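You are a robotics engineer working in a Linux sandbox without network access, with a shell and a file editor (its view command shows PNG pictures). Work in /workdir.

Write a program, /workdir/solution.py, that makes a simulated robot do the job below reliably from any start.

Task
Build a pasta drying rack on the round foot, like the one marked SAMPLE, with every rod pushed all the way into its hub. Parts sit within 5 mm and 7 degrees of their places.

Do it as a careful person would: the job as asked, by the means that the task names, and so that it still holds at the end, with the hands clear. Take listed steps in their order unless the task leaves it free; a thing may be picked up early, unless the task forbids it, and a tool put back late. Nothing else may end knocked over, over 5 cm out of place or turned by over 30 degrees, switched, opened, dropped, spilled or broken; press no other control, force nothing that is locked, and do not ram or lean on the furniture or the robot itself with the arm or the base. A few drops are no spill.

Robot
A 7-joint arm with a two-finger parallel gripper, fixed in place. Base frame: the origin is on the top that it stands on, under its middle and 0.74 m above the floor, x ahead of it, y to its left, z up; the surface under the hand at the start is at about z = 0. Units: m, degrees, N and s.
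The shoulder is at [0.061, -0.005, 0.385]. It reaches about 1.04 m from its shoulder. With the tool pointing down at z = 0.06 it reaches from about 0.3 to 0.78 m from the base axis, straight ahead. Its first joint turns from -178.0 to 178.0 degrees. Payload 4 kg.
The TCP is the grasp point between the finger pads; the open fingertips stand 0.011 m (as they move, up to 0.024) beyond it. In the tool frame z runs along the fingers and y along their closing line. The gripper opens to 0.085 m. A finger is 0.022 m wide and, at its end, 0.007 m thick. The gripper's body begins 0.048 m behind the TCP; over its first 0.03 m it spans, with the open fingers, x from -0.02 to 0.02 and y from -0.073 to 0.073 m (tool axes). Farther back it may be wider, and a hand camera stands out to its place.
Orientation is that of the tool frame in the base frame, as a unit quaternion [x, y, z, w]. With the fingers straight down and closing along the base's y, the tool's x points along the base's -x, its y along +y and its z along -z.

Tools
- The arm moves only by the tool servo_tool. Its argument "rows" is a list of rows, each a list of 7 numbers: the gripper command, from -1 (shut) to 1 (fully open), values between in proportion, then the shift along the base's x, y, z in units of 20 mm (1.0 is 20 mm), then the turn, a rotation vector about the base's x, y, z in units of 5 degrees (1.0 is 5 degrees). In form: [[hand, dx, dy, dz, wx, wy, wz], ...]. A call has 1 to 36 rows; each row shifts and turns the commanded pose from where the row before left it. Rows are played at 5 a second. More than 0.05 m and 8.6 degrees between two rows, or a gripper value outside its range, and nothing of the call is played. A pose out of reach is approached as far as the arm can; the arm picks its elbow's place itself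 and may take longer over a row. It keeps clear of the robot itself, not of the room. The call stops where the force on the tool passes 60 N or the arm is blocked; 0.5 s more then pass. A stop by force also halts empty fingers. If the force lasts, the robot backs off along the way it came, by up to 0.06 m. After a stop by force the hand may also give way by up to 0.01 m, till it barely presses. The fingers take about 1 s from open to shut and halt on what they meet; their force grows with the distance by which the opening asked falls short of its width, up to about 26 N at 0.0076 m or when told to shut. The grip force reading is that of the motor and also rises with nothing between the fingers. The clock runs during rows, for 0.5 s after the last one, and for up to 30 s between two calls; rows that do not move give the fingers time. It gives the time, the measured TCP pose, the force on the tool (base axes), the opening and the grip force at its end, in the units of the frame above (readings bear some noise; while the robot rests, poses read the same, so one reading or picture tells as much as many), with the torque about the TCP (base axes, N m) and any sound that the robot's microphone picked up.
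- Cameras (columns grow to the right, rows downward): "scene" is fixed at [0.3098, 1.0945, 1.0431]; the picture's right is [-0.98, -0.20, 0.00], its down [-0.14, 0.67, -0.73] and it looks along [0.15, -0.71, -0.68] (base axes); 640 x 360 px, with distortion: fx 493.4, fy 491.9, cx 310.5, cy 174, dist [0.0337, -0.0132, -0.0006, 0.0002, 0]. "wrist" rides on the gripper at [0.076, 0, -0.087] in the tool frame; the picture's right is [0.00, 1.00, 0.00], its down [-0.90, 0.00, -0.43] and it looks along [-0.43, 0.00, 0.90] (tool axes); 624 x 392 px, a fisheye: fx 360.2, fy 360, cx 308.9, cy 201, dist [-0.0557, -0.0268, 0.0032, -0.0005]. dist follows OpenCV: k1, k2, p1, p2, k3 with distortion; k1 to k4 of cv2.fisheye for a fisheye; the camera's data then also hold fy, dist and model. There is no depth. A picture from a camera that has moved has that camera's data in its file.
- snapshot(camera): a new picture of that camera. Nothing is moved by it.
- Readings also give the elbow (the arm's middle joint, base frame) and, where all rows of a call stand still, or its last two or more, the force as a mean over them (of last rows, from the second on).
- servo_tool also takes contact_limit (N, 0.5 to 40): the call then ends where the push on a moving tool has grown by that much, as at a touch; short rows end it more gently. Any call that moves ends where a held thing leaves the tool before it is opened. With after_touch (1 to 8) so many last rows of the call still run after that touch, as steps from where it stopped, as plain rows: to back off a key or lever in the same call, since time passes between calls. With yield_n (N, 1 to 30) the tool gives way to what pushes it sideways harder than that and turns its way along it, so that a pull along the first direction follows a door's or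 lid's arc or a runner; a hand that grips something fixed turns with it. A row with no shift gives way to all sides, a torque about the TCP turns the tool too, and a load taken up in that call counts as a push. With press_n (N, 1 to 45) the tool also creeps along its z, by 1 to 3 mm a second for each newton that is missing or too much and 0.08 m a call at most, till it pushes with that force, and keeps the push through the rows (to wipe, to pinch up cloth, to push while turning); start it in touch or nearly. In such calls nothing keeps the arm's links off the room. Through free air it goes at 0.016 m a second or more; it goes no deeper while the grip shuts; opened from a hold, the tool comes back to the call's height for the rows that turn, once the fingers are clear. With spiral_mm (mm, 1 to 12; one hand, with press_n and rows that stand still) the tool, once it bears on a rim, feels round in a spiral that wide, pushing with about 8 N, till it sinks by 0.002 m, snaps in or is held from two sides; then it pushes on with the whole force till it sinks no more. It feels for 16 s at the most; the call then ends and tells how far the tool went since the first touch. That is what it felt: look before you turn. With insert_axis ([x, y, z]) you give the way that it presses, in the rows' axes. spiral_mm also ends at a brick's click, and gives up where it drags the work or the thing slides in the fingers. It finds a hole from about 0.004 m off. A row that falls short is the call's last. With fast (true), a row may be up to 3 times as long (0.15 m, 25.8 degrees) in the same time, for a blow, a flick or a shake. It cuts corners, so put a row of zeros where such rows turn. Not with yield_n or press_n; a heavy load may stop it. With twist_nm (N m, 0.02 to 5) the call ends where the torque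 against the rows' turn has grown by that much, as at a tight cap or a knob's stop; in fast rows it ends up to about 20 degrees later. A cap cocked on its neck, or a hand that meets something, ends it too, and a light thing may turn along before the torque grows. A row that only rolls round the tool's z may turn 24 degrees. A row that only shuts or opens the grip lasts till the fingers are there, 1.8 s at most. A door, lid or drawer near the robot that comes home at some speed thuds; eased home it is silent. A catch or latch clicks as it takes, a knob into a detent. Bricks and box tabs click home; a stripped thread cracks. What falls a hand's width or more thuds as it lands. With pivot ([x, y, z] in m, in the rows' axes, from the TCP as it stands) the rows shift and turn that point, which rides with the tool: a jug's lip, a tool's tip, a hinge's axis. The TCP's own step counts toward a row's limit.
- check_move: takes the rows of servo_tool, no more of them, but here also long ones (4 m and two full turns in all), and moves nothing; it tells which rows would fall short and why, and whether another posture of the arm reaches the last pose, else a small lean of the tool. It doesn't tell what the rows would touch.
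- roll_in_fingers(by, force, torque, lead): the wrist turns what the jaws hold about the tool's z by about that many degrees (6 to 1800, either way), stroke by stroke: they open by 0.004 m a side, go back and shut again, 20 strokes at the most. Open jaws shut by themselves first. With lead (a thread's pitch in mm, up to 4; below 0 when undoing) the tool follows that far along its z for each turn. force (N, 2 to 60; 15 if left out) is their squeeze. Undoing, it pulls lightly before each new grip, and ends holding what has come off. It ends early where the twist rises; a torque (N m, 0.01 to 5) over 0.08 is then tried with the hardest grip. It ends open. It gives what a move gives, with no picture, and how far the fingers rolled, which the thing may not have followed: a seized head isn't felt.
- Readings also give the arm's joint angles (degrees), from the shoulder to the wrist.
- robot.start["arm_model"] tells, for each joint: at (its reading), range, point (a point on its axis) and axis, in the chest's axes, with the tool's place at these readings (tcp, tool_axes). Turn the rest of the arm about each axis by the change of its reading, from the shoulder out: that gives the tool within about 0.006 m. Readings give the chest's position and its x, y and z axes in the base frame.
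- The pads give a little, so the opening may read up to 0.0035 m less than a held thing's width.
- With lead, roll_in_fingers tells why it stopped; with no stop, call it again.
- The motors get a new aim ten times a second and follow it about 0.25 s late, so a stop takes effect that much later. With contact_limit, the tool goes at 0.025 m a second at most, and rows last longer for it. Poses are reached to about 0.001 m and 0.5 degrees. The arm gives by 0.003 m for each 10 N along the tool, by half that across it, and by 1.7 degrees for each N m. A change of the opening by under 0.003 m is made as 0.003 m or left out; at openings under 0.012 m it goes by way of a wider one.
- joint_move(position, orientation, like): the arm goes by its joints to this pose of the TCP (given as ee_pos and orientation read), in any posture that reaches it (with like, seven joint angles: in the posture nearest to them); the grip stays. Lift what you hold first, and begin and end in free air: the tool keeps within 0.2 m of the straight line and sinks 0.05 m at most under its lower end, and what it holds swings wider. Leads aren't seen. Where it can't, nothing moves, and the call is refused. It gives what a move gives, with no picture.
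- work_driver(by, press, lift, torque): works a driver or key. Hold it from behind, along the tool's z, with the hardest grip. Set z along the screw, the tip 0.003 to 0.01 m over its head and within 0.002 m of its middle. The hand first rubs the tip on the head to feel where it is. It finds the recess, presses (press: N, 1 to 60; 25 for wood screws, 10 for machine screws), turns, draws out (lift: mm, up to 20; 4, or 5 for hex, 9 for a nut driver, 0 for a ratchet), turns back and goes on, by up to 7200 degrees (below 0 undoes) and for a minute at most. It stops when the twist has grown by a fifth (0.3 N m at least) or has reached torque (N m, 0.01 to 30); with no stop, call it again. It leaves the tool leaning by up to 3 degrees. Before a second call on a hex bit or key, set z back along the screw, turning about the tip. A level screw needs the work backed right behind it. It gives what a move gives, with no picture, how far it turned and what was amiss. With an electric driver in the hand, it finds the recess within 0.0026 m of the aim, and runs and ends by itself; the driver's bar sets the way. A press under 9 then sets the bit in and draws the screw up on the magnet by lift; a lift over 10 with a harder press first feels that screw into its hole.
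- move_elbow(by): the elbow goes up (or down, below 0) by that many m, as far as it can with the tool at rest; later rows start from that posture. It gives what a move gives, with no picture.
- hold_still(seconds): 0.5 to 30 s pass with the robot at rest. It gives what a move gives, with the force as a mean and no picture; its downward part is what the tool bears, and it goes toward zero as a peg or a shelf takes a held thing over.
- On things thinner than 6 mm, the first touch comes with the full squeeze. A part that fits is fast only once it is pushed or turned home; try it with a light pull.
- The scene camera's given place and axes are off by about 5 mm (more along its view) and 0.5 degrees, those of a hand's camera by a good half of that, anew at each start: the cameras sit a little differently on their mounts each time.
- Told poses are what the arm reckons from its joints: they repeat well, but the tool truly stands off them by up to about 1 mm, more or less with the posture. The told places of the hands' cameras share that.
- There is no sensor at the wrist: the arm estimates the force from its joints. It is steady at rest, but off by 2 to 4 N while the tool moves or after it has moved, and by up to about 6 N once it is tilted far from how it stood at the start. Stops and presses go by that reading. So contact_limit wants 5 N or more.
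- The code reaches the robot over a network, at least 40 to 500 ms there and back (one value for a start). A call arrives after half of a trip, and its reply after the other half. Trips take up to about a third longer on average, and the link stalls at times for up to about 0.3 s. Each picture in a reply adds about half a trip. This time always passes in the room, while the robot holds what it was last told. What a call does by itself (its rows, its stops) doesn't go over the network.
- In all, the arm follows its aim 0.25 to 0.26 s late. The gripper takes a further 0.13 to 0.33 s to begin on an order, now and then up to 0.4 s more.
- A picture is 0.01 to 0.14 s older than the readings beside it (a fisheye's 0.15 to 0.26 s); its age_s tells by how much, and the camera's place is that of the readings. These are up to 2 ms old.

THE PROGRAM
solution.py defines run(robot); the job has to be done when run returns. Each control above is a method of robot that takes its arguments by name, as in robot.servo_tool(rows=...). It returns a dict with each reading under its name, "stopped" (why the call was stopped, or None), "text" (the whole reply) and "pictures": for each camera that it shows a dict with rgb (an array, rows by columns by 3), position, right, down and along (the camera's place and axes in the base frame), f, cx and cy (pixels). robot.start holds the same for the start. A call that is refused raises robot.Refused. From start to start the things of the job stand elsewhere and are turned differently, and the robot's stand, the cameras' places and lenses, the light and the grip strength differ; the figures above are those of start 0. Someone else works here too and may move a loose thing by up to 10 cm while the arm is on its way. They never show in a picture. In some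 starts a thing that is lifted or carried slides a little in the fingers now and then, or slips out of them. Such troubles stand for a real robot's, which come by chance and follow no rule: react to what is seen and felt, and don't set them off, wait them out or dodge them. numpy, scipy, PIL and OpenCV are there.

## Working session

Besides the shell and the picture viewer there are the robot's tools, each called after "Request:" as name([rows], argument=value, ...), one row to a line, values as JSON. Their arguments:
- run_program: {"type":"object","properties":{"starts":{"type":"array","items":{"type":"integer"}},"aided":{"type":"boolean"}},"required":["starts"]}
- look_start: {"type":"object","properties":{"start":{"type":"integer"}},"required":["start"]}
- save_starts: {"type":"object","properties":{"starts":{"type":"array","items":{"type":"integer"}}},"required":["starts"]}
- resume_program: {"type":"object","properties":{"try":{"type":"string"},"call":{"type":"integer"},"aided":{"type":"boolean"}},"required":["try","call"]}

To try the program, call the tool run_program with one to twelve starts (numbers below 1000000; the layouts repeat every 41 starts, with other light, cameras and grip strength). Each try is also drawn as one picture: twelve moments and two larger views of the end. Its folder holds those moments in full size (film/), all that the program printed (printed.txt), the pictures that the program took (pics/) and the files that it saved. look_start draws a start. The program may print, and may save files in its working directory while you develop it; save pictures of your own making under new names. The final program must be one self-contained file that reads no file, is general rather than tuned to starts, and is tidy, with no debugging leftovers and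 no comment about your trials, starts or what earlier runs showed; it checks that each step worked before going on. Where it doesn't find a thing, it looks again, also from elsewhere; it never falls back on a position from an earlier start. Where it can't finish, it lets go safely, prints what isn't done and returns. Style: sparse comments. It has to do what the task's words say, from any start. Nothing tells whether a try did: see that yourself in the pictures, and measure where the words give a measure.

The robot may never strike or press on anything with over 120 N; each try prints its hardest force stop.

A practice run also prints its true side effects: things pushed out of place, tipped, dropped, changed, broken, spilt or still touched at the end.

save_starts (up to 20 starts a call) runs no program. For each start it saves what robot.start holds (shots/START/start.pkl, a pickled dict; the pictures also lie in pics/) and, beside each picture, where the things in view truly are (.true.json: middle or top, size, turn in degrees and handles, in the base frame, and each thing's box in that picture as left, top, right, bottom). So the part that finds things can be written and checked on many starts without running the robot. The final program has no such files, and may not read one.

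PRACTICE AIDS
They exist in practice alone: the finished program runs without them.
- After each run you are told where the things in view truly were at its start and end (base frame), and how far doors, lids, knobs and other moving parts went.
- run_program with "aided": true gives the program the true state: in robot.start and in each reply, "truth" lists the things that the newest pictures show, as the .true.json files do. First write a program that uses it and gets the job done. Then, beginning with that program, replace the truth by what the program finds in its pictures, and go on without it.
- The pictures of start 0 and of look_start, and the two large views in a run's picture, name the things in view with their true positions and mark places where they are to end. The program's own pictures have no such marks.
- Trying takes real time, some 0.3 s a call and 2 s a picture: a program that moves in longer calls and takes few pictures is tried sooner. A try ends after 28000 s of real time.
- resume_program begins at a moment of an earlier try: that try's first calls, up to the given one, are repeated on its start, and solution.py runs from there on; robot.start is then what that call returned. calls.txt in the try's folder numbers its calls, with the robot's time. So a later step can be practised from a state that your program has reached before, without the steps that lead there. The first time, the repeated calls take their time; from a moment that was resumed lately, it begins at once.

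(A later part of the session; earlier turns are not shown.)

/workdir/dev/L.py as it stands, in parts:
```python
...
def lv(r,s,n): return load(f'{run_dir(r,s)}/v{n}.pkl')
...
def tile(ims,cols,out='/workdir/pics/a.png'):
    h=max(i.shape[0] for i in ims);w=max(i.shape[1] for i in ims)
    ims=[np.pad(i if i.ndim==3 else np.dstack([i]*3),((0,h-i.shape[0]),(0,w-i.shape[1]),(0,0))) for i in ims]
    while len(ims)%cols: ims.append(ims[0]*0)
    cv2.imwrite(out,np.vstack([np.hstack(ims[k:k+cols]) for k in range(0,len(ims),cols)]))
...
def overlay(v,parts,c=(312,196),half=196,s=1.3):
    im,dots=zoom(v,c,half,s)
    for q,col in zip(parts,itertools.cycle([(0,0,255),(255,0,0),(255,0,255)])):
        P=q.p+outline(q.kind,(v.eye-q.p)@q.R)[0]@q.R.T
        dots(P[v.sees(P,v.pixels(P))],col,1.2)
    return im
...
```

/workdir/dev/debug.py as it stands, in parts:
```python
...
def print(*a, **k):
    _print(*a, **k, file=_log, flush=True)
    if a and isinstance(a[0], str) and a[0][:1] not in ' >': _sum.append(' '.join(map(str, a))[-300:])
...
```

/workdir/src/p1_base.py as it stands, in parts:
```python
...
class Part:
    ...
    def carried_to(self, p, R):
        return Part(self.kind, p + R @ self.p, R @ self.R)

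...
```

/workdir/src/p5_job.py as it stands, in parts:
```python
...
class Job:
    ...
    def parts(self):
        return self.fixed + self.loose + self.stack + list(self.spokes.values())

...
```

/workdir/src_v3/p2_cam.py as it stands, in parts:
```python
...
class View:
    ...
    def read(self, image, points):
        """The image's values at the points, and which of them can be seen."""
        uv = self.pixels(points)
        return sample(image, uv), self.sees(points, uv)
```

```bash
cd /workdir && cat src/p3_kin.py; cat dev/debug.py; cat dev/build.sh; cat dev/ed.py; cat dev/restore.py
```

```text
# ---------------------------------------------------------------- reach and clearance

SHOULDER = np.array([0.06, 0., 0.385])
UPPER_ARM, FOREARM, HAND, EASY_REACH = 0.4208, 0.3143, 0.3095, 0.46
HAND_BALLS = np.array(
    [[0, 0, -z, 0.042] for z in (0.095, 0.13, 0.165, 0.2)] + [[0, 0, -0.25, 0.062], [0, 0, -0.31, 0.065]]
    + [[-0.043, 0, -0.105, 0.025], [0.078, 0, -0.1, 0.025], [0, 0, -0.06, 0.022]]
    + [b for k in (-1, 1) for b in ([0.062, k * 0.028, -0.155, 0.027], [0, k * 0.047, -0.058, 0.025])])
MAST = [-0.052, 0.182, 0.1, -0.052, 0.182, 1.0, 0.032]
STAND = [[0.06, 0, 0.1, 0.06, 0, 0.42, 0.048]] + [[x, -0.11, 0.087, x, 0.205, 0.087, 0.02] for x in (0.109, 0.07, 0.03)]


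def frames(poses):
    s = np.asarray(poses, float)
    angles = np.stack([s[..., 3], s[..., 5], -s[..., 4]], -1).reshape(-1, 3)
    return (Rot.from_euler('ZXY', angles, degrees=True).as_matrix() @ FLIP).reshape(s.shape[:-1] + (3, 3))


def angles_of(R):
    heading, roll, pitch = Rot.from_matrix(R @ FLIP).as_euler('ZXY', degrees=True)
    return np.array([heading, -pitch, roll])


def azimuth(p):
    return bearing(p[..., :3] - SHOULDER)


def poses_at(point, angles):
    poses = np.c_[np.broadcast_to(point, (len(angles), 3)), angles]
    poses[:, 3] = azimuth(poses) + wrap(poses[:, 3] - azimuth(poses))
    return poses


def moved(poses, by):
    poses = np.array(poses, float)
    poses[..., :3] += by
    return poses


def backed(poses, distance):
    return moved(poses, -distance * frames(poses)[..., 2])


def hand_balls(opening, load=()):
    y, z = opening / 2, tip_depth(opening)
    fingers = [[0, k * (y + dy), z - dz, r] for k in (-1, 1)
               for dy, dz, r in ((0.002, 0.009, 0.011), (0.005, 0.028, 0.013), (0.014, 0.05, 0.017))]
    return np.vstack([HAND_BALLS, fingers, np.reshape(load, (-1, 4))])


def posture(poses):
    """Elbow, wrist and strain (1 is a joint's limit) with the elbow up."""
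    R = frames(poses)
    x, z = R[..., 0], R[..., 2]
    wrist = poses[:, :3] - HAND * z
    v = wrist - SHOULDER
    out, span = unit(v * [1, 1, 0]), np.linalg.norm(v, axis=1)
    bent = np.arccos(np.clip((span ** 2 - UPPER_ARM ** 2 - FOREARM ** 2) / (2 * UPPER_ARM * FOREARM), -1, 1))
    lift = np.arctan2(flat(v), v[:, 2]) - np.arctan2(FOREARM * np.sin(bent), UPPER_ARM + FOREARM * np.cos(bent))
    elbow = SHOULDER + UPPER_ARM * (np.sin(lift)[:, None] * out + np.cos(lift)[:, None] * UP)
    fore = unit(wrist - elbow)
    nod = np.degrees(np.arctan2(dot(z, np.cross(np.cross(UP, out), fore)), dot(z, fore)))
    kink = np.degrees(np.arccos(np.clip(dot(z, fore), -1, 1)))
    turn = poses[:, 3] - azimuth(poses)
    twist = turn + wrap(np.degrees(np.arctan2(dot(np.cross(x, fore), z), dot(x, fore))) - turn)
    # The wrist may pass through its straight position only within the plane of the arm.
    nod = np.where((np.abs(dot(z, np.cross(UP, out))) < 0.05) & (nod > -30), np.maximum(nod, 9), nod)
    strain = np.max([(span - 0.66) / 0.068, (0.31 - span) / 0.052, (28 - nod) / 20, (kink - 95) / 18, (np.abs(twist) - 130) / 60,
                     (0.17 - flat(v)) / 0.06, (8 - np.degrees(lift)) / 20, 0 * span], 0)
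    return elbow, wrist, strain


def segment_gaps(points, bars):
    a, d = bars[:, :3], bars[:, 3:6] - bars[:, :3]
    length = dot(d, d) + 1e-12
    along = points @ d.T - dot(a, d)
    t = np.clip(along / length, 0, 1)
    square = dot(points, points)[..., None] - 2 * points @ a.T + dot(a, a) - 2 * t * along + t * t * length
    return np.sqrt(np.maximum(square, 0)) - bars[:, 6]


class Room:
    """Obstacles: bars (end, end, radius) and upright drums (x, y, radius, bottom, top)."""

    def __init__(self, bars=(), drums=()):
        self.bars = np.array([MAST] + list(bars) + STAND, float)
        self.drums = np.array([[0, 0, 9., -1., 0.]] + list(drums), float)

    def gaps(self, balls, bars=slice(None)):
        p, d = balls[..., :3], self.drums
        side = flat(p[..., None, :2] - d[:, :2]) - d[:, 2]
        over = np.maximum(d[:, 3] - p[..., 2:], p[..., 2:] - d[:, 4])
        drums = np.hypot(np.maximum(side, 0), np.maximum(over, 0)) + np.minimum(np.maximum(side, over), 0)
        return np.minimum(drums.min(-1), segment_gaps(p, self.bars[bars]).min(-1)) - balls[..., 3]

    def check(self, poses, balls):
        """Clearance and strain of each pose."""
        elbow, wrist, strain = posture(poses)
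        hand = poses[:, None, :3] + balls[:, :3] @ frames(poses).transpose(0, 2, 1)
        hand = np.dstack([hand, np.broadcast_to(balls[:, 3], hand.shape[:2])])
        t = np.array([0, 0.25, 0.5, 0.75])[:, None]
        arm = np.hstack([elbow[:, None] + t * (end - elbow)[:, None] for end in (wrist, SHOULDER)])
        arm = np.dstack([arm, np.full(arm.shape[:2], 0.052)])
        return np.minimum(self.gaps(hand).min(1), self.gaps(arm, slice(-len(STAND))).min(1)), strain

    def cost(self, poses, balls):
        gap, strain = self.check(poses, balls)
        cost = 2 * strain ** 2 + 3 * np.clip(1 - gap / 0.035, 0, 1) ** 2
        return np.where((gap > 0.006) & (strain < 1), cost, np.inf)

    def route(self, start, goal, balls):
        """Legs of poses from start to goal that stay in reach and clear of everything."""
        ends = np.array([start, goal])
        end_gap, end_strain = self.check(ends, balls)
        a, b = polar(ends)
        rng, n = np.random.default_rng(0), 1500
        vias = np.tile([a, a, b, b], (n, 1, 1))
        wild = rng.choice([0, 0.5, 1, 2], (n, 2, 1))
        vias[:, 1:3, :2] += wild * rng.normal(size=(n, 2, 2)) * [8, 0.05]
        vias[:, 1:3, 2] += rng.random((n, 2)) ** 0.7 * np.maximum(0.52 - vias[:, 1:3, 2], 0)
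        vias[::2, 1:3, 2] = rng.uniform(max(a[2], b[2]), max(a[2], b[2], 0.52), (n // 2, 1))
        vias[:, 1:3, 3:] += (wild > 0.7) * rng.random((n, 2, 1)) * ([b - a, a - b] * np.ones(6))[:, 3:]
        vias[:, 1:3, 5] *= rng.choice([0, 1], (n, 2))
        vias[0] = a, a, b, b
        order = np.argsort(steps(vias[:, :-1], vias[:, 1:]).sum(1), kind='stable')
        for margin, tries in ((0.04, 500), (0.025, n), (0.01, n)):
            for way in vias[order[:tries]]:
                legs = [cartesian(np.linspace(u, v, int(2 * k) + 2))
                        for u, v, k in zip(way, way[1:], steps(way[:-1], way[1:])) if k > 0]
                path = np.vstack([ends[:1]] + legs)
                away = np.linalg.norm(path[:, None, :3] - ends[:, :3], axis=2)
                need = np.minimum(margin, (end_gap + 0.1 * away).min(1)) - 0.004
                limit = np.maximum(0.97, (end_strain + 0.05 - 2 * away).max(1))
                if np.all(posture(path)[2] < limit) and np.all(self.check(path, balls)[0] > need):
                    return [leg[1:] for leg in legs]
        raise NoWay('found no free way for the arm')


def polar(poses):
    az = azimuth(poses)
    return np.c_[az, flat(poses[:, :3] - SHOULDER), poses[:, 2], poses[:, 3] - az, poses[:, 4:]]


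def cartesian(s):
    p = SHOULDER + toward(s[:, 0]) * s[:, 1:2]
    return np.c_[p[:, :2], s[:, 2], s[:, 3] + s[:, 0], s[:, 4:]]


def steps(u, v):
    """Rows needed between polar poses."""
    d = v - u
    arc = np.radians(d[..., 0]) * np.maximum(u[..., 1], v[..., 1])
    shift = np.sqrt(arc ** 2 + d[..., 1] ** 2 + d[..., 2] ** 2)
    turn = np.sqrt((np.abs(d[..., 3]) + np.abs(d[..., 0]) / 2) ** 2 + d[..., 4] ** 2 + d[..., 5] ** 2)
    return np.hypot(shift / 0.04, np.maximum(turn, np.abs(d[..., 0] + d[..., 3])) / 7.5)


def obstacles(parts):
    """Bars and drums that stand for the parts."""
    bars, drums = [], []
    for part in parts:
        x, y, z = part.p
        if part.kind == 'rod':
            bars.append([*part.point(-0.076), *part.point(0.076), RADIUS['rod']])
        elif part.kind == 'cradle':
            top = part.p + grid([-0.095, 0.095], [0], [-0.05, 0.05]) @ part.R.T
            bars += [[*top[i], *top[i + 2], 0.008] for i in (0, 1)]
            bars += [[*at(top[i], 0.005), *at(top[j], 0.005), 0.007] for i, j in ((0, 1), (1, 3), (3, 2), (2, 0))]
        elif part.kind == 'sample':
            drums += [[x, y, 0.085, 0, 0.05], [x, y, 0.03, 0, 0.36], [x, y, 0.175, 0.18, 0.315]]
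        elif part.axis[2] < 0.9:
            bars.append([*part.point(0.01), *part.point(HEIGHT[part.kind]), RADIUS[part.kind] + 0.004])
        else:
            drums.append([x, y, RADIUS[part.kind], z, z + HEIGHT[part.kind]])
            if part.kind in PEG_TURN:
                drums.append([x, y, 0.011, z, z + HEIGHT[part.kind] + PEG_H])
    return bars, drums


# ---------------------------------------------------------------- grasps

PITCHES, ROLLS = np.arange(-45, 46, 7.5), np.arange(-40, 41, 10)
ROCKING = ((0.0004, 0.0017), (0.0002, 0.0025), (-0.0012, 0.0025), (0.0018, 0.0025))
BODY_WIDTH = {'post': 0.0276, 'hub': 0.055, 'knob': 0.0315, 'rod': 0.012}
HOVER, SIGHT, AWKWARD = 0.07, (-0.022, 0.058), 30.


def by_peg(part):
    return part.upright and part.kind in PEG_TURN


def grip_width(part):
    return 0.016 if by_peg(part) else BODY_WIDTH[part.kind]


def gape(width):
    """The opening with which the fingers go around something that wide."""
    return width + min(0.02, 1.2 * width)


def grasp_angles(part):
    if by_peg(part):
        return grid(part.yaw + PEG_TURN[part.kind] + np.arange(4) * 90, PITCHES, [0])
    if part.upright:
        return grid(azimuth(part.p) + np.arange(0, 360, 30), np.r_[PITCHES, 52.5, 60], [0])
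    headings = bearing(part.axis) + np.array([0, 180])
    if part.kind == 'rod':
        return grid(headings, PITCHES[1:-1], [-20, -10, 0, 10, 20]) if part.cradled else grid(headings, PITCHES, [-5, 0, 5])
    angles = grid(headings, np.arange(-60, 61, 7.5), [0])
    slant = np.abs(frames(poses_at(part.p, angles))[..., 2] @ part.axis)
    return angles[slant < (0.8 if part.kind == 'post' else 1)]


def grasps(part, angles):
    """Poses that take a standing part by its peg, if it has one, and else by its body."""
    pitch, roll = np.radians(angles[:, 1:2]), np.radians(angles[:, 2:])
    steep = np.cos(pitch) * np.cos(roll)
    corner = 0.011 * np.abs(np.sin(pitch)) * np.cos(roll) + 0.02 * np.abs(np.sin(roll))
    point, inset = part.middle, 0.011 + 0 * pitch
    if by_peg(part):
        point = part.point(HEIGHT[part.kind]) + (0.0015 + corner + 0.011 * steep) * UP
    elif part.kind == 'rod':
        point = part.point(0.02 * np.sign(toward(angles[:, 0]) @ part.axis)[:, None])
        inset = np.minimum(((0.0125 if part.cradled else 0.0048) - corner) / steep, 0.0104)
    elif not part.upright:
        inset = np.minimum((RADIUS[part.kind] - 0.003 - corner) / steep, 0.008)
    return backed(poses_at(point, angles), tip_depth(grip_width(part)) - inset)


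def in_hand(part, pose, p, R):
    """A part in the tool's frame, once the fingers have shut on it and squared it."""
    if part.upright:
        held = Part.standing(part.kind, part.p, pose[3] - PEG_TURN.get(part.kind, 0))
    else:
        sense = np.sign(toward(pose[3]) @ part.axis)
        tilt = np.degrees(np.arccos(part.axis[2] * (sense if part.kind == 'rod' else 1)))
        held = Part.lying(part.kind, part.p, pose[3] + 180 * (sense < 0 and part.kind != 'rod'), tilt)
        held.p = part.middle - MIDDLE[part.kind] * held.axis
    held = held.seen_from(p, R)
    held.p[1] = 0
    return held


def placings(held, point, angles):
    """Poses that put the held part's origin at the point."""
    poses = poses_at(point, angles)
    return moved(poses, -frames(poses) @ held.p)


def level_pitch(held):
    """The pitch at which a held rod is level, or any other held part upright."""
    x, _, z = held.axis
    return np.degrees(np.arctan2(z, x) if held.kind == 'rod' else np.arctan2(x, -z))


def resting_pitch(held):
    """The pitch for setting a held part down, and its tilt then: upright if the hand can, else lying."""
    pitch = level_pitch(held)
    if held.kind == 'rod':
        return pitch, 90
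    return (pitch, 0) if abs(pitch) < 66 else (pitch - 90 * np.sign(pitch), 90)


def set_poses(held, spot, headings):
    pitch, tilt = resting_pitch(held)
    height = Part.resting(held.kind, spot, 0, tilt).middle[2]
    return placings(Part(held.kind, held.middle), at(spot, height), grid(headings, [pitch], [0]))


def lean_cost(poses):
    return (poses[:, 4] ** 2 + poses[:, 5] ** 2) / 900


def seat_on(below, kind):
    return Part.standing(kind, below.p + HEIGHT[below.kind] * UP, below.yaw + PEG_TURN[below.kind])


def spoke(hub, hole):
    """The place of a rod that is all the way in a hole; its axis points at the hub."""
    direction = hub.yaw + 90 * hole
    return Part.lying('rod', hub.p + HOLE_Z * UP + (HOLE_END + ROD_HALF) * toward(direction), direction + 180)


def entry_costs(rod, leans, room):
    """The cost of putting a rod into its place with each pitch and roll."""
    poses = grasps(rod, np.c_[np.full(len(leans), bearing(rod.axis)), leans])
    way = [poses, moved(poses, -0.034 * rod.axis), moved(poses, -SIGHT[0] * rod.axis + SIGHT[1] * UP), backed(poses, HOVER)]
    cost = room.cost(np.vstack(way), hand_balls(gape(BODY_WIDTH['rod']))).reshape(len(way), -1)
    return cost.max(0) + leans[:, 1] ** 2 / 1500


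import pickle, time, traceback
np.set_printoptions(precision=4, suppress=True, linewidth=200)
_n = [0]; _J = [None]
_print = print; _log = open('log.txt', 'w'); _sum = []
def print(*a, **k):
    _print(*a, **k, file=_log, flush=True)
    if a and isinstance(a[0], str) and a[0][:1] not in ' >': _sum.append(' '.join(map(str, a))[-300:])
def _fmt(a):
    if isinstance(a, Part): return f'{a.kind}{(a.p*1e3).round(1)}y{(bearing(a.axis) if a.kind=="rod" else a.yaw):.1f}' + (f' ax{a.axis.round(3)}' if abs(a.axis[1]) < 1e-2 and abs(a.axis[2]) < 0.99999 and abs(a.axis[0])>1e-4 else '')
    if isinstance(a, (float, np.floating)): return f'{a:.4f}'
    if isinstance(a, (list, tuple)): return '[' + ','.join(_fmt(x) for x in a[:3]) + ']'
    if isinstance(a, View): return f'v{getattr(a, "n", "")}'
    if callable(a): return 'f'
    return str(a)
def _wrap(cls, name, pre=False, extra=None):
    f = getattr(cls, name)
    def g(self, *a, **k):
        if pre: print(f'> {name}', *map(_fmt, a), f't={self.arm.reading["time_s"]:.0f}')
        r = f(self, *a, **k)
        if not pre or extra: print(f'  {name}', *map(_fmt, a), '->', _fmt(r), extra(self) if extra else '')
        return r
    setattr(cls, name, g)
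def _look(self, f=Job.look):
    v = f(self); v.n = _n[0]; _n[0] += 1; _J[0] = self
    d = dict(v.lens); d.update(p=v.p, R=v.R, w=v.opening, mount=self.mount, q=self.arm.reading['joint angles'], truth=_T[0],
        parts=[(g, q.kind, q.p.copy(), q.R.copy()) for g in ('fixed', 'loose', 'stack', 'spokes') for q in (getattr(self, g) if g != 'spokes' else self.spokes.values())], keys=list(self.spokes), cradled=[q.cradled for q in self.loose], span=self.span, slots=[(q.p, q.R) for q in self.slots], middle=self.middle, call=_T[1], held=self.held and (self.held.kind, self.held.p.copy(), self.held.R.copy()))
    pickle.dump(d, open(f'v{v.n}.pkl', 'wb')); return v
Job.look = _look
_T = [None, 0]
_quiet = [0]
def _hush(name):
    f = globals()[name]
    def g(*a, **k):
        _quiet[0] += 1
        try: r = f(*a, **k)
        finally: _quiet[0] -= 1
        print(f'    {name}', *map(_fmt, a), '->', _fmt(r), (r[1].axis.round(2), ((r[1].p - a[0].p) @ a[0].axis * -1e3).round(1) if name == 'fit_spoke' else '') if r[1] else '')
        return r
    globals()[name] = g
_hush('fit_spoke'); _hush('fit_fallen')
def _measure(part, views, *a, f=measure, **k):
    q, p = f(part, views, *a, **k)
    if not k.get('peg') and not _quiet[0]: print(f'      m {_fmt(views)} q{q:.2f} {_fmt(p)} d{((p.p-part.p)*1e3).round(1)}' + (' tilt %.1f' % np.degrees(np.arccos(np.clip(p.axis @ part.axis, -1, 1)))))
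    return q, p
measure = _measure
def _play(self, poses, rest=0, f=Arm.play, **o):
    r = f(self, poses, rest, **o)
    if not r or o: print('    play', r, str(self.reading['stopped'])[:50], 'miss', ((self.p - poses[-1][:3]) * 1e3).round(1), 'pose', poses[-1][3:].round(1), 'F', self.reading['force'], '' if r else self.reading['joint angles'])
    return r
Arm.play = _play
for _m in ('survey', 'take_stock', 'place_foot', 'clear_site', 'add_part', 'add_rod', 'shift', 'seek', 'recover', 'check_rack', 'identify', 'press_down', 'on_rack', 'straighten', 'align', 'push_in', 'draw_out', 'put_away'):
    if hasattr(Job, _m): _wrap(Job, _m, True)
_wrap(Job, 'tip_gap')
_wrap(Job, 'pick', False, lambda s: f'w={s.arm.width} pose={s.arm.pose.round(3)} q={s.arm.reading["joint angles"]} {_fmt(s.held)}')
_wrap(Job, 'feel', False, lambda s: f'{_fmt(s.held)} lp={level_pitch(s.held):.1f}')
_wrap(Job, 'let_go', False, lambda s: f'pose={s.arm.pose.round(3)} q={s.arm.reading["joint angles"]}')
class _Spy:
    def __init__(s, r): s.r = r
    def __getattr__(s, n):
        a = getattr(s.r, n)
        if n not in ('snapshot', 'servo_tool', 'move_elbow', 'joint_move'): return a
        def g(**k):
            o = a(**k); _T[1] += 1
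            if n == 'move_elbow': print('    elbow', round(k['by'], 3), _J[0] and _J[0].arm.reading['joint angles'][:3], o['joint angles'][:3], o['stopped'])
            if n == 'snapshot': _T[0] = o.get('truth')
            return o
        return g
def run(robot, f=run):
    try: f(_Spy(robot))
    except Exception: print(traceback.format_exc()[-900:])
    print('END', _J[0].arm.reading['time_s'], 'pics', _n[0]); _print(' | '.join(_sum).replace('Setback: ', '').replace(' out of the fingers', '')[-900:])
cd /workdir; export LC_ALL=C; cat src/p1_base.py src/p2_cam.py src/p2b_find.py src/p2c_fit.py src/p3_kin.py src/p4_arm.py src/p5_job.py > solution.py
[ "$1" = final ] || cat dev/debug.py $2 >> solution.py
python -c "import ast;ast.parse(open('solution.py').read())"; wc -l solution.py
def sub(f, a, b):
    f = '/workdir/' + (f if '/' in f else 'src/' + f + '.py'); s = open(f).read(); assert s.count(a) == 1, (f, s.count(a), a); open(f, 'w').write(s.replace(a, b))
def between(f, a, b, new):
    f = f'/workdir/src/{f}.py'; s = open(f).read(); i = s.index(a); j = s.index(b, i); open(f, 'w').write(s[:i] + new + s[j:])

def restore(robot, f):
    import os
    robot.start['pictures'].update(robot.snapshot(camera='wrist')['pictures']); j = Job(robot); d = pickle.load(open(f, 'rb')); j.mount = d['mount']; _J[0] = j
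    P = {g: [Part(*q[1:]) for q in d['parts'] if q[0] == g] for g in ('fixed', 'loose', 'stack', 'spokes')}
    j.fixed, j.loose, j.stack = P['fixed'], P['loose'], P['stack']
    j.spokes = dict(zip(d.get('keys', [(l, h) for l in (2, 3, 4) for h in (0, 2, 1, 3)]), P['spokes']))
    for q, c in zip(j.loose, d.get('cradled', [q.kind == 'rod' for q in j.loose])): q.cradled = c
    j.held = d['held'] and Part(*d['held']); j.middle = d.get('middle', azimuth((j.stack or j.of_kind('foot'))[0].p))
    j.slots = [Part('rod', *s, cradled=True) for s in d.get('slots', [])]
    j.span = d.get('span', j.arm.width)
    for i in range(7):
        e = pickle.load(open(os.path.dirname(f) + f'/v{i}.pkl', 'rb')); j.maps.append(View(e, e['p'], e['R'], e['w'], j.mount))
    return j
```

```bash
cd /workdir && cat dev/L.py; cat dev/sv.py; grep -n -E '^>|^Set' runs/048_start35/log.txt | head -50
```

```text
import glob,pickle,os,sys,time,json
for f in 'p1_base p2_cam p2b_find p2c_fit p3_kin p4_arm p5_job'.split(): exec(compile(open(f'/workdir/src/{f}.py').read(),f,'exec'))
np.set_printoptions(precision=4,suppress=True,linewidth=200)
def load(f,mount=None):
    d=pickle.load(open(f,'rb')); v=View(d,d['p'],d['R'],d['w'],d.get('mount',np.zeros(6)) if mount is None else mount); v.d=d
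    v.parts={g:[Part(*q[1:]) for q in d.get('parts',[]) if q[0]==g] for g in ('fixed','loose','stack','spokes')}
    v.held=d.get('held') and Part(*d['held']); return v
def run_dir(r,s=None): return sorted(glob.glob(f'/workdir/runs/{r:03d}_start{"*" if s is None else s}'))[0]
def lv(r,s,n): return load(f'{run_dir(r,s)}/v{n}.pkl')
DIRS=sorted(d for d in glob.glob('/workdir/runs/01[56]_start*') if os.path.exists(d+'/rod.pkl'))
def tile(ims,cols,out='/workdir/pics/a.png'):
    h=max(i.shape[0] for i in ims);w=max(i.shape[1] for i in ims)
    ims=[np.pad(i if i.ndim==3 else np.dstack([i]*3),((0,h-i.shape[0]),(0,w-i.shape[1]),(0,0))) for i in ims]
    while len(ims)%cols: ims.append(ims[0]*0)
    cv2.imwrite(out,np.vstack([np.hstack(ims[k:k+cols]) for k in range(0,len(ims),cols)]))
def zoom(v,P,half=80,s=4,gamma=1):
    u=v.pixels(np.asarray(P,float)) if len(P)==3 else P; x0,y0=int(u[0]-half),int(u[1]-half)
    M=np.array([[s,0,-x0*s+(s-1)/2],[0,s,-y0*s+(s-1)/2]],float)
    im=cv2.warpAffine((255*(v.rgb[:,:,::-1]/255)**gamma).astype(np.uint8),M,(int(2*half*s),int(2*half*s)),flags=cv2.INTER_CUBIC)
    def dots(Q,col=(0,0,255),r=1):
        for q in v.pixels(Q)@M[:,:2].T+M[:,2]: cv2.circle(im,tuple((q*16).astype(int).tolist()),int(r*16),col,-1,cv2.LINE_AA,4)
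    return im,dots
def overlay(v,parts,c=(312,196),half=196,s=1.3):
    im,dots=zoom(v,c,half,s)
    for q,col in zip(parts,itertools.cycle([(0,0,255),(255,0,0),(255,0,255)])):
        P=q.p+outline(q.kind,(v.eye-q.p)@q.R)[0]@q.R.T
        dots(P[v.sees(P,v.pixels(P))],col,1.2)
    return im
def fixpose(v,v0):
    e,A=lens_frame(v.lens); v.R=A.T@np.array([[0,1,0],[-.9026,0,-.4305],[-.4305,0,.9026]]); v.p=e-v.R@[.076,0,-.0855]; return v
exec(open('dev/L.py').read())
ims=[]
for a in sys.argv[2:]:
    r,s,n=map(int,a.split(':')); v=lv(r,s,n)
    P=([v.held.carried_to(v.p,v.R)] if v.held else [])+v.parts['stack'][-1:]
    if sys.argv[1]=='z': ims.append(overlay(v,P,(312,130),130,2))
    elif sys.argv[1]=='raw': ims.append(v.rgb[:,:,::-1].astype(np.uint8).copy())
    else: ims.append(overlay(v,P+v.parts['loose']+v.parts['spokes'],(312,312),312,1)[:392].copy())
    cv2.putText(ims[-1],a,(5,20),0,.6,(255,255,0),2)
tile(ims,3 if len(ims)!=4 else 2)
1:> survey t=0
3:> take_stock t=47
19:> place_foot t=123
25:> shift foot[619.2 188.9   0. ]y6.8 [0.55  0.135 0.   ] t=140
43:> clear_site t=183
44:> shift knob[553.3 -45.1  -0. ]y0.0 [ 0.58  -0.135  0.   ] t=183
57:> add_part post t=216
78:> straighten t=289
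81:> add_part hub t=296
93:> straighten t=328
96:> add_rod [2,0] t=334
115:> add_rod [2,2] t=382
136:> add_rod [2,1] t=439
155:> add_rod [2,3] t=492
177:> add_part hub t=551
189:> straighten t=581
192:> add_rod [3,0] t=587
211:> add_rod [3,2] t=639
233:> add_rod [3,1] t=699
254:> add_rod [3,3] t=760
276:> add_part hub t=820
288:> straighten t=855
291:> add_rod [4,0] t=861
313:> add_rod [4,2] t=927
331:> add_rod [4,1] t=974
352:> add_rod [4,3] t=1032
371:> add_part knob t=1083
393:> straighten t=1160
396:> press_down knob[550.9 135.1 313.6]y90.4 t=1168
399:> check_rack t=1184
418:> add_rod [2,1] t=1216
419:> seek rod t=1216
420:> identify rod [ 0.325  -0.4549  0.    ] t=1250
423:> identify rod [ 0.2754 -0.2374  0.    ] t=1270
425:> identify rod [0.3902 0.439  0.    ] t=1291
428:> identify rod [0.3847 0.329  0.    ] t=1322
431:> identify rod [ 0.5514  0.135  -0.    ] t=1353
434:Setback: the rod is out of reach.
435:> recover t=1411
436:> on_rack rod[550.9 223.    0. ]y0.0 t=1419
437:> check_rack t=1419
451:> seek rod [0.5509 0.223  0.    ] t=1431
452:> identify rod [0.5509 0.223  0.    ] t=1431
456:> identify rod [ 0.2745 -0.2348  0.    ] t=1499
459:> identify rod [ 0.3257 -0.4546  0.    ] t=1518
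462:> identify rod [0.3572 0.3432 0.    ] t=1536
466:> identify rod [ 0.4134 -0.374   0.    ] t=1570
470:> identify rod [ 0.551   0.1352 -0.    ] t=1596
474:> identify rod [ 0.751 -0.112  0.018] t=1664
477:> identify rod [0.358 0.413 0.018] t=1690
```

```bash
cd /workdir && sed -n 136,256p runs/048_start35/log.txt | cut -c1-190
```

```text
> add_rod [2,1] t=439
      m [v57] q1.00 rod[706.8 -89.1  18. ]y60.6 d[-2.6 -1.1  0. ] tilt 0.6
    play True None miss [-0.5  0.3  0.5] pose [ 60.6   7.5 -10. ] F [-0.9, -2.6, 0.3] 
  pick rod[706.8 -89.1  18. ]y60.6 f -> None w=0.012 pose=[  0.713  -0.072   0.034  60.559   7.5   -10.   ] q=[-8.0, 64.3, 0.4, 73.0, -8.2, 31.0, 76.1] rod[-20.2   0.   14.6]y0.1 ax[0.99  0.
      m [v58] q0.92 rod[701.8 -90.3  92.3]y60.4 d[ 0.1 -0.3  0.3] tilt 0.4
      m [v58] q0.92 rod[701.9 -90.3  92. ]y60.5 d[ 0.2 -0.4  0. ] tilt 0.1
  feel v58 -> True rod[-20.4   0.3  14.6]y0.2 ax[0.99  0.003 0.138] lp=7.9
    elbow 0.026 [39.0, 35.8, 48.4] [25.4, 31.0, 24.7] None
      m [v59] q0.93 rod[548.9 200.5 261.9]y-89.8 d[-0.  -0.   0.5] tilt 0.1
      m [v59] q0.95 rod[548.9 200.5 261.4]y-89.8 d[-0. -0.  0.] tilt 0.1
  feel v59 -> True rod[-10.1   0.3  16. ]y0.1 ax[0.99  0.001 0.138] lp=7.9
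      m [v59] q0.90 hub[549.6 134.1 174.5]y0.3 d[-0.5 -0.5 -0. ] tilt 0.0
      m [v60] q0.94 hub[549.4 134.3 174.5]y0.3 d[-0.2  0.2 -0. ] tilt 0.0
  tip_gap hub[549.6 134.1 174.5]y0.3 -> 0.0129 
      m [v61] q0.90 hub[549.8 134.3 174.5]y0.3 d[ 0.1  0.1 -0. ] tilt 0.0
  tip_gap hub[549.6 134.1 174.5]y0.3 -> -0.0018 
  let_go -> rod[548.8 222.1 202. ]y-89.7 pose=[  0.55    0.226   0.288 -89.626   9.435  -0.003] q=[45.2, 41.7, 30.6, 72.5, -11.6, 73.7, -106.8]
      m [v62] q0.97 hub[549.8 134.5 174.5]y0.3 d[ 0.1  0.4 -0. ] tilt 0.0
    fit_spoke rod[549.3 222.5 203.5]y-89.7 [v62] -> [1.0000,rod[550.2 222.4 200.3]y-90.4] (array([-0.01, -1.  ,  0.05]), np.float64(-0.1))
> add_rod [2,3] t=492
    elbow 0.017 [25.5, 53.2, -24.9] [33.6, 50.7, -11.2] None
      m [v63] q0.97 rod[399.3 387.3  18. ]y62.8 d[-1.4 -3.9  0. ] tilt 0.2
    play True None miss [ 0.6  1.1 -0. ] pose [62.8  7.5 10. ] F [-1.4, -0.5, -0.9] 
  pick rod[399.3 387.3  18. ]y62.8 f -> None w=0.012 pose=[ 0.41   0.402  0.034 62.846  7.5   10.   ] q=[35.6, 58.6, -10.7, 92.2, -6.1, 26.6, 26.4] rod[-20.8   0.   13.9]y-0.4 ax[ 0.992 -0.0
      m [v64] q0.93 rod[402.4 382.4  93.7]y62.7 d[0.6 0.1 1. ] tilt 1.1
      m [v64] q0.98 rod[402.2 382.4  92.7]y62.6 d[ 0.4  0.1 -0. ] tilt 0.3
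  feel v64 -> True rod[-20.6   0.3  13.9]y-0.0 ax[ 0.992 -0.001  0.127] lp=7.3
      m [v65] q0.97 rod[550.6  68.6 261.6]y90.2 d[0.1 0.  0.4] tilt 1.0
      m [v65] q0.95 rod[550.5  68.6 261.2]y90.2 d[0.1 0.  0. ] tilt 0.1
  feel v65 -> True rod[-20.6   0.4  13.9]y0.0 ax[0.992 0.    0.127] lp=7.3
      m [v65] q0.90 hub[550.3 135.1 174.5]y0.3 d[ 0.6  0.6 -0. ] tilt 0.0
      m [v66] q1.00 hub[550.4 134.4 174.5]y0.3 d[ 0.1 -0.6 -0. ] tilt 0.0
  tip_gap hub[550.3 135.1 174.5]y0.3 -> 0.0122 
      m [v67] q0.83 hub[551.1 136.9 174.5]y0.3 d[ 0.7  1.8 -0. ] tilt 0.0
  tip_gap hub[550.3 135.1 174.5]y0.3 -> 0.0003 
  let_go -> rod[551.   47.  201.3]y90.3 pose=[ 0.55   0.055  0.288 90.319  8.823 -0.001] q=[-11.2, 32.3, -18.6, 87.9, 1.0, 60.3, 85.2]
      m [v68] q0.94 hub[550.3 134.5 174.5]y0.3 d[-0.  -0.6 -0. ] tilt 0.0
    fit_spoke rod[550.8  46.5 203.5]y90.3 [v68] -> [0.0000,rod[550.8  46.5 200.3]y90.3] (array([-0.01,  1.  ,  0.05]), np.float64(-0.1))
    fit_spoke rod[550.8  46.5 203.5]y90.3 [] -> [0.0000,rod[550.8  46.5 200.3]y90.3] (array([-0.01,  1.  ,  0.05]), np.float64(-0.1))
      m [v69,v70] q0.85 hub[550.5 134.1 174.5]y0.3 d[ 0.2 -0.4 -0. ] tilt 0.0
    fit_spoke rod[551.   46.1 203.5]y90.3 [v69,v70] -> [1.0000,rod[551.1  46.5 200.4]y90.4] (array([-0.01,  1.  ,  0.04]), np.float64(-0.5))
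> add_part hub t=551
      m [v71] q0.86 hub[385.  -32.7  -0. ]y-0.0 d[-0.1  0.4 -0. ] tilt 0.0
    play True None miss [ 0.1 -0.3 -0.4] pose [-13.   -7.5   0. ] F [-1.4, 0.2, 0.9] 
  pick hub[385.  -32.7  -0. ]y47.0 f -> None w=0.016 pose=[  0.387  -0.033   0.073 -13.036  -7.5     0.   ] q=[-4.2, 44.3, 3.7, 122.3, -9.4, 21.0, 3.0] hub[ 7.4  0.  72.6]y30.2 ax[-0.126  0.
      m [v72] q0.94 hub[387.1 -34.2  74.4]y-43.1 ax[ 0.014 -0.003  1.   ] d[-1.  -0.1 -0.5] tilt 0.7
      m [v72] q0.95 hub[387.3 -34.2  74.9]y-43.1 ax[ 0.014 -0.003  1.   ] d[-0.8 -0.2  0. ] tilt 0.7
  feel v72 -> True hub[ 6.7  0.3 72.7]y30.2 ax[-0.115  0.    -0.993] lp=-6.6
      m [v73] q0.97 hub[526.3  90.2 265.4]y30.3 d[-0.  -0.2 -0.4] tilt 0.0
      m [v73] q0.98 hub[526.3  90.3 265.8]y30.3 d[ 0.  -0.1 -0. ] tilt 0.0
  feel v73 -> True hub[ 6.6  0.4 72.7]y30.3 ax[-0.114  0.    -0.993] lp=-6.6
      m [v73] q0.89 hub[550.5 134.3 174.5]y0.3 d[ 0.   0.2 -0. ] tilt 0.0
    play True None miss [ 0.1 -0.3  1.5] pose [60.3 -6.6  0. ] F [-2.5, -1.2, 4.6] 
> straighten t=581
  let_go -> hub[550.3 134.  220.5]y30.3 pose=[ 0.555  0.142  0.363 60.296 -6.552  0.   ] q=[13.2, 34.1, -9.9, 67.9, 9.6, 83.6, 37.2]
      m [v74] q0.85 hub[550.7 134.2 219.8]y30.3 d[ 0.2 -0.1 -0.7] tilt 0.0
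> add_rod [3,0] t=587
    elbow 0.021 [6.5, 62.5, 31.6] [-1.0, 60.1, 15.1] None
      m [v75] q0.93 rod[ 735.2 -105.8   18. ]y60.6 d[-2.  -1.8 -0. ] tilt 0.6
    play True None miss [-0.6 -0.4 -0.3] pose [-119.4    0.    10. ] F [-1.5, 0.7, -1.2] 
  pick rod[ 735.2 -105.8   18. ]y60.6 f -> None w=0.0116 pose=[   0.723   -0.122    0.033 -119.394    0.      10.   ] q=[-2.7, 67.5, 13.8, 65.2, -14.5, 39.1, -102.0] rod[-20.6   0.   15.3]y-
      m [v76] q0.90 rod[ 730.3 -104.1   93.2]y-119.5 d[-0.5 -0.2  0.6] tilt 1.0
      m [v76] q0.90 rod[ 730.4 -104.2   92.5]y-119.7 d[-0.4 -0.3 -0. ] tilt 0.3
  feel v76 -> True rod[-20.1   0.2  15.3]y0.2 ax[ 1.     0.003 -0.002] lp=-0.1
      m [v77] q0.85 rod[608.  166.6 308.8]y-149.8 d[ 0.1 -0.1  1.4] tilt 1.1
      m [v77] q0.89 rod[607.9 166.8 307.4]y-149.6 d[-0.   0.1  0. ] tilt 0.1
  feel v77 -> True rod[-20.2   0.3  15.3]y0.1 ax[ 1.     0.001 -0.002] lp=-0.1
      m [v77] q0.88 hub[550.  134.3 220.5]y30.3 d[-0.5 -0.  -0. ] tilt 0.0
      m [v78] q0.90 hub[549.7 134.6 220.5]y30.3 d[-0.3  0.3 -0. ] tilt 0.0
  tip_gap hub[550.  134.3 220.5]y30.3 -> 0.0124 
      m [v79] q0.86 hub[547.8 133.  220.5]y30.3 d[-2.2 -1.3 -0. ] tilt 0.0
  tip_gap hub[550.  134.3 220.5]y30.3 -> 0.0002 
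  let_go -> rod[625.6 178.3 247.3]y-150.0 pose=[   0.618    0.156    0.332 -149.929    1.389   -9.999] q=[18.8, 44.3, 18.6, 55.9, -21.2, 87.4, -152.1]
      m [v80] q0.95 hub[549.8 134.3 220.5]y30.3 d[-0.2  0.  -0. ] tilt 0.0
    fit_spoke rod[625.8 178.7 249.5]y-149.7 [v80] -> [1.0000,rod[626.  178.6 246.3]y-149.8] (array([-0.86, -0.5 ,  0.05]), np.float64(0.1))
> add_rod [3,2] t=639
    elbow 0.02 [27.0, 53.0, -28.1] [34.1, 50.3, -16.0] None
      m [v81] q0.92 rod[371.7 401.6  18. ]y62.9 d[-0.5 -4.2  0. ] tilt 0.1
    play True None miss [-0.5 -0.5  0.1] pose [62.9  7.5 10. ] F [0.2, 1.4, 0.2] 
  pick rod[371.7 401.6  18. ]y62.9 f -> None w=0.012 pose=[ 0.382  0.416  0.034 62.896  7.5   10.   ] q=[36.2, 58.3, -14.7, 94.7, 1.9, 23.9, 16.8] rod[-19.3   0.   14.4]y-0.1 ax[ 0.992 -0.00
      m [v82] q0.95 rod[375.2 397.4  92.2]y62.8 d[ 0.1 -0.4 -0. ] tilt 0.4
      m [v82] q0.98 rod[375.2 397.4  92.1]y62.7 d[ 0.1 -0.4 -0.1] tilt 0.2
  feel v82 -> True rod[-19.6   0.3  14.4]y0.0 ax[0.992 0.001 0.129] lp=7.4
      m [v83] q0.92 rod[493.2 101.  308.1]y30.4 d[ 0.1 -0.1  0.1] tilt 0.4
      m [v83] q0.92 rod[493.2 101.  307.9]y30.4 d[ 0.1 -0.1  0. ] tilt 0.1
  feel v83 -> True rod[-19.6   0.4  14.3]y-0.0 ax[ 0.992 -0.     0.13 ] lp=7.4
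      m [v83] q0.92 hub[550.6 134.1 220.5]y30.3 d[ 0.8 -0.2 -0. ] tilt 0.0
      m [v84] q0.96 hub[550.6 134.3 220.5]y30.3 d[0.  0.2 0. ] tilt 0.0
  tip_gap hub[550.6 134.1 220.5]y30.3 -> 0.0126 
      m [v85] q0.94 hub[552.8 134.8 220.5]y30.3 d[ 2.2  0.8 -0. ] tilt 0.0
  tip_gap hub[550.6 134.1 220.5]y30.3 -> 0.0001 
  let_go -> rod[475.5  89.6 248.2]y30.4 pose=[ 0.48   0.093  0.334 30.273  8.945  0.   ] q=[6.6, 15.3, -4.4, 103.4, -2.2, 53.0, 20.7]
      m [v86] q0.84 hub[551.  134.  220.5]y30.3 d[ 0.3 -0.1 -0. ] tilt 0.0
    fit_spoke rod[475.   89.6 249.5]y30.3 [v86] -> [0.0000,rod[475.   89.6 246.3]y30.3] (array([0.86, 0.5 , 0.05]), np.float64(-0.1))
    fit_spoke rod[475.   89.6 249.5]y30.3 [] -> [0.0000,rod[475.   89.6 246.3]y30.3] (array([0.86, 0.5 , 0.05]), np.float64(-0.1))
      m [v87,v88] q0.72 hub[550.6 134.2 220.5]y30.3 d[-0.4  0.3 -0. ] tilt 0.0
    fit_spoke rod[474.6  89.9 249.5]y30.3 [v87,v88] -> [1.0000,rod[474.7  89.4 246.3]y30.6] (array([0.86, 0.51, 0.05]), np.float64(0.1))
> add_rod [3,1] t=699
      m [v89] q0.96 rod[ 763.7 -121.5   18. ]y60.6 d[-1.2 -1.5  0. ] tilt 0.6
    play True None miss [-0.7 -0.3 -0.5] pose [ 60.6   7.5 -10. ] F [-2.9, 0.6, -0.7] 
  pick rod[ 763.7 -121.5   18. ]y60.6 f -> None w=0.012 pose=[  0.77   -0.105   0.034  60.626   7.5   -10.   ] q=[-15.2, 72.1, -12.9, 54.5, 11.6, 42.4, 65.8] rod[-20.1   0.   13.7]y-0.2 ax[ 
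      m [v90] q0.89 rod[ 758.1 -122.1   93.9]y60.2 d[0.1 0.2 1.5] tilt 0.8
      m [v90] q0.95 rod[ 758.4 -122.2   92.4]y60.3 d[0.4 0.  0.1] tilt 0.3
  feel v90 -> True rod[-19.9   0.3  13.7]y0.1 ax[0.991 0.001 0.135] lp=7.8
      m [v91] q0.90 rod[516.9 190.6 307.4]y-59.6 d[-0.1 -0.1  0.6] tilt 0.2
      m [v91] q0.88 rod[516.9 190.6 306.8]y-59.6 d[-0.1 -0.  -0. ] tilt 0.1
  feel v91 -> True rod[-19.9   0.4  13.7]y-0.0 ax[ 0.991 -0.     0.135] lp=7.8
      m [v91] q0.84 hub[550.3 134.  220.5]y30.3 d[-0.3 -0.2 -0. ] tilt 0.0
      m [v92] q0.97 hub[550.1 134.2 220.5]y30.3 d[-0.2  0.2 -0. ] tilt 0.0
  tip_gap hub[550.3 134.  220.5]y30.3 -> 0.0117 
      m [v93] q0.92 hub[551.3 131.6 220.5]y30.3 d[ 1.  -2.4 -0. ] tilt 0.0
  tip_gap hub[550.3 134.  220.5]y30.3 -> 0.0002 
  let_go -> rod[506.  209.3 247.5]y-59.9 pose=[  0.51    0.204   0.334 -59.737   9.277   0.001] q=[43.3, 28.8, 20.8, 83.9, -0.7, 68.0, -84.6]
      m [v94] q0.93 hub[550.4 134.  220.5]y30.3 d[ 0.2  0.  -0. ] tilt 0.0
    fit_spoke rod[506.1 210.  249.5]y-59.7 [v94] -> [0.0000,rod[506.1 210.  246.3]y-59.7] (array([ 0.5 , -0.86,  0.05]), np.float64(-0.1))
    fit_spoke rod[506.1 210.  249.5]y-59.7 [] -> [0.0000,rod[506.1 210.  246.3]y-59.7] (array([ 0.5 , -0.86,  0.05]), np.float64(-0.1))
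      m [v95,v96] q0.84 hub[550.5 134.5 220.5]y30.3 d[ 0.1  0.5 -0. ] tilt 0.0
    fit_spoke rod[506.1 210.5 249.5]y-59.7 [v95,v96] -> [1.0000,rod[506.4 210.6 246.3]y-59.9] (array([ 0.5 , -0.86,  0.05]), np.float64(-0.1))
> add_rod [3,3] t=760
      m [v97] q0.91 rod[343.6 416.   18. ]y62.6 d[-0.1 -4.2  0. ] tilt 0.4
    play True None miss [ 0.3 -0.1 -0.3] pose [62.6  7.5 10. ] F [0.6, -0.7, 1.1] 
```

```bash
cd /workdir && cat > dev/t1.py <<'E'
exec(open('dev/L.py').read())
ims=[]
for n in (58,59,61,62):
    v=lv(48,35,n); w=lv(48,35,n+1)
    P=[]
    if v.held: P.append(v.held.carried_to(v.p,v.R))
    if n==59: P.append(w.held.carried_to(v.p,v.R))
    if n==62: P+=w.parts['spokes'][-1:]
    ims.append(overlay(v,P,(312,312),312,1.2)[:470].copy())
tile(ims,2)
E
python dev/t1.py
```

```text
(no output)
```

View /workdir/pics/a.png

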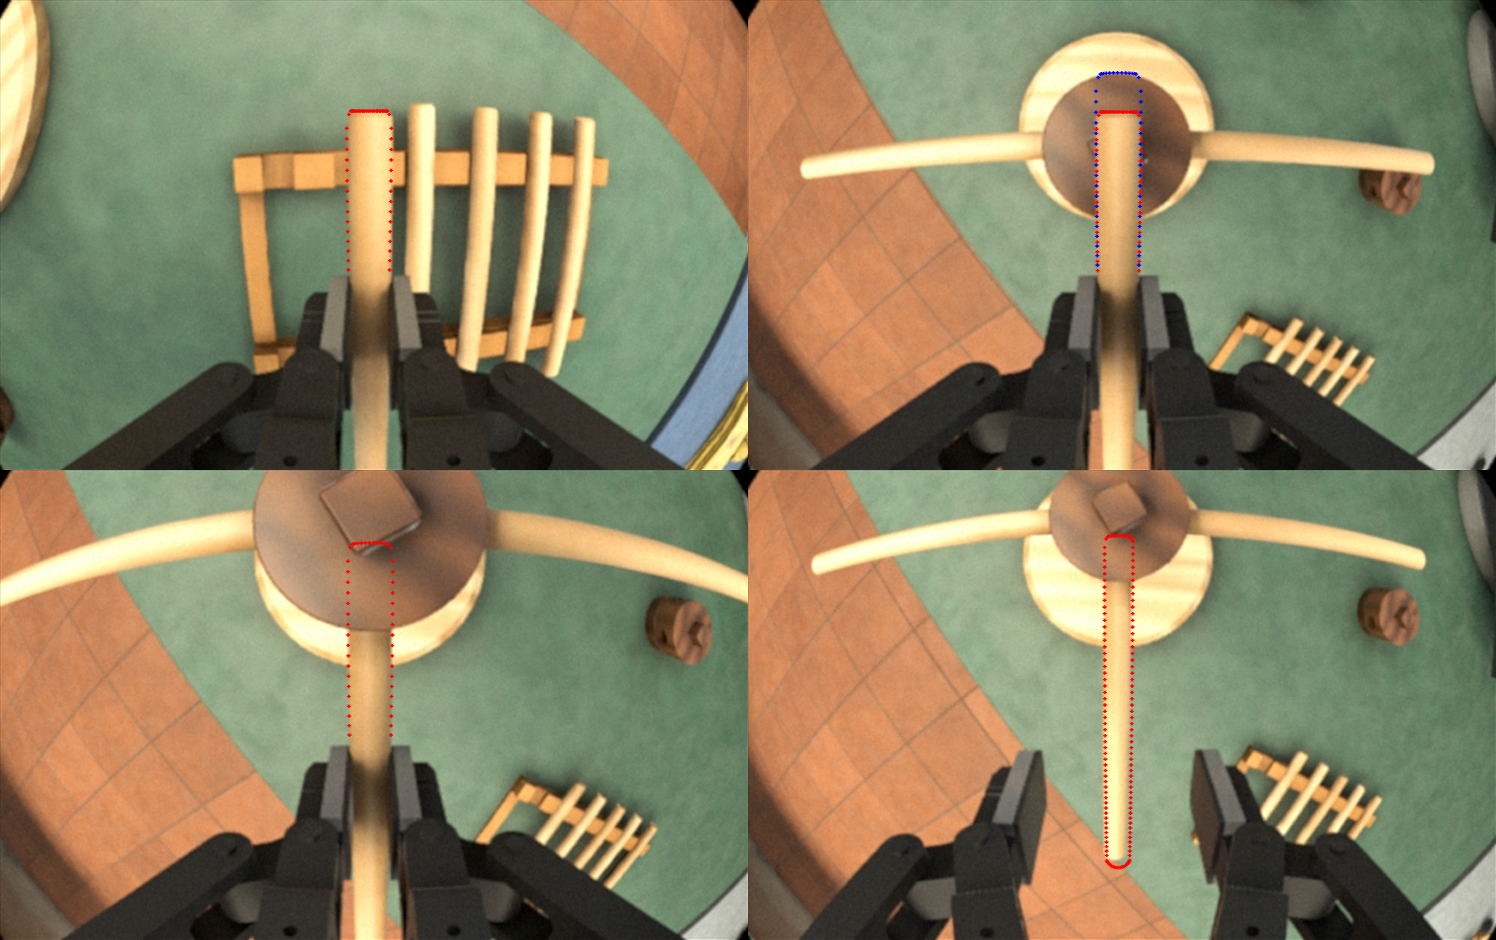

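```bash
cd /workdir && cat > dev/t2.py <<'E'
import glob,re,numpy as np
G=[]
for d in sorted(glob.glob('runs/03[78]_start*')+glob.glob('runs/04[78]_start*')):
    L=open(d+'/log.txt').read().split('\n')
    cur=None
    for l in L:
        if l.startswith('> add_rod'): cur=dict(d=d,k=l,f=[],g=[],v=[]); G.append(cur)
        elif l.startswith('>'): cur=None
        elif cur is not None:
            m=re.match(r'  feel v(\d+) -> True rod\[\s*(\S+)',l)
            if m: cur['f'].append(float(m[2])); cur['v'].append(int(m[1]))
            m=re.match(r'  tip_gap .* -> (\S+)',l)
            if m: cur['g'].append(float(m[1])*1e3)
g=np.array([c['g'][-1] for c in G if len(c['g'])>1]); print(len(g),np.histogram(g,[-5,-1.5,-1,-.75,-.5,-.25,0,.5,1,1.5,2,5,100]))
for c in G:
    if len(c['f'])>1 and (abs(c['f'][-1]-c['f'][0])>1.0 or abs(c['f'][0]+20)>3) or c['g'] and c['g'][-1]<-0.7: print(c['d'][5:],c['k'],c['v'],c['f'],np.round(c['g'],1))
import pickle; pickle.dump(G,open('dev/G.pkl','wb'))
E
python dev/t2.py
```

```text
314 (array([  1,   0,   0,   1,   0,  13, 278,  12,   0,   4,   1,   4]), array([ -5.  ,  -1.5 ,  -1.  ,  -0.75,  -0.5 ,  -0.25,   0.  ,   0.5 ,
         1.  ,   1.5 ,   2.  ,   5.  , 100.  ]))
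037_start11 > add_rod [2,0] t=206 [36, 37] [-26.7, -26.8] []
037_start11 > add_rod [2,1] t=370 [58, 59] [-26.2, -26.3] []
037_start11 > add_rod [3,0] t=658 [97, 98] [-16.8, -17.1] [13.2  0.2]
037_start11 > add_rod [3,3] t=788 [115, 116] [-21.1, -19.7] [13.2  0.3]
037_start11 > add_rod [4,0] t=996 [144, 145] [-9.2, -7.6] []
037_start8 > add_rod [4,3] t=732 [123, 124] [-24.6, -24.7] []
038_start22 > add_rod [4,3] t=908 [132, 133] [-23.1, -23.1] []
038_start23 > add_rod [2,0] t=347 [50, 51] [-20.0, -18.6] [13.1  0.2]
047_start27 > add_rod [2,3] t=330 [50, 51] [-23.2, -23.6] []
047_start27 > add_rod [3,0] t=572 [82, 83] [-23.3, -23.3] []
047_start27 > add_rod [3,2] t=682 [95, 96] [-25.0, -24.1] []
048_start24 > add_rod [2,2] t=219 [38, 39] [-24.7, -24.8] []
048_start32 > add_rod [4,2] t=719 [111, 112] [-20.2, -18.6] [14.4  0.2]
048_start33 > add_rod [2,2] t=364 [51, 52] [-27.8, -27.9] []
048_start35 > add_rod [2,1] t=439 [58, 59] [-20.4, -10.1] [12.9 -1.8]
048_start36 > add_rod [3,3] t=647 [98, 99] [-19.9, -18.2] [13.2  0.3]
048_start71 > add_rod [2,0] t=163 [31, 32] [-19.3, -20.9] [13.2  1.6]
048_start71 > add_rod [4,3] t=721 [113, 114] [-20.2, -21.7] [12.7  1.6]
```

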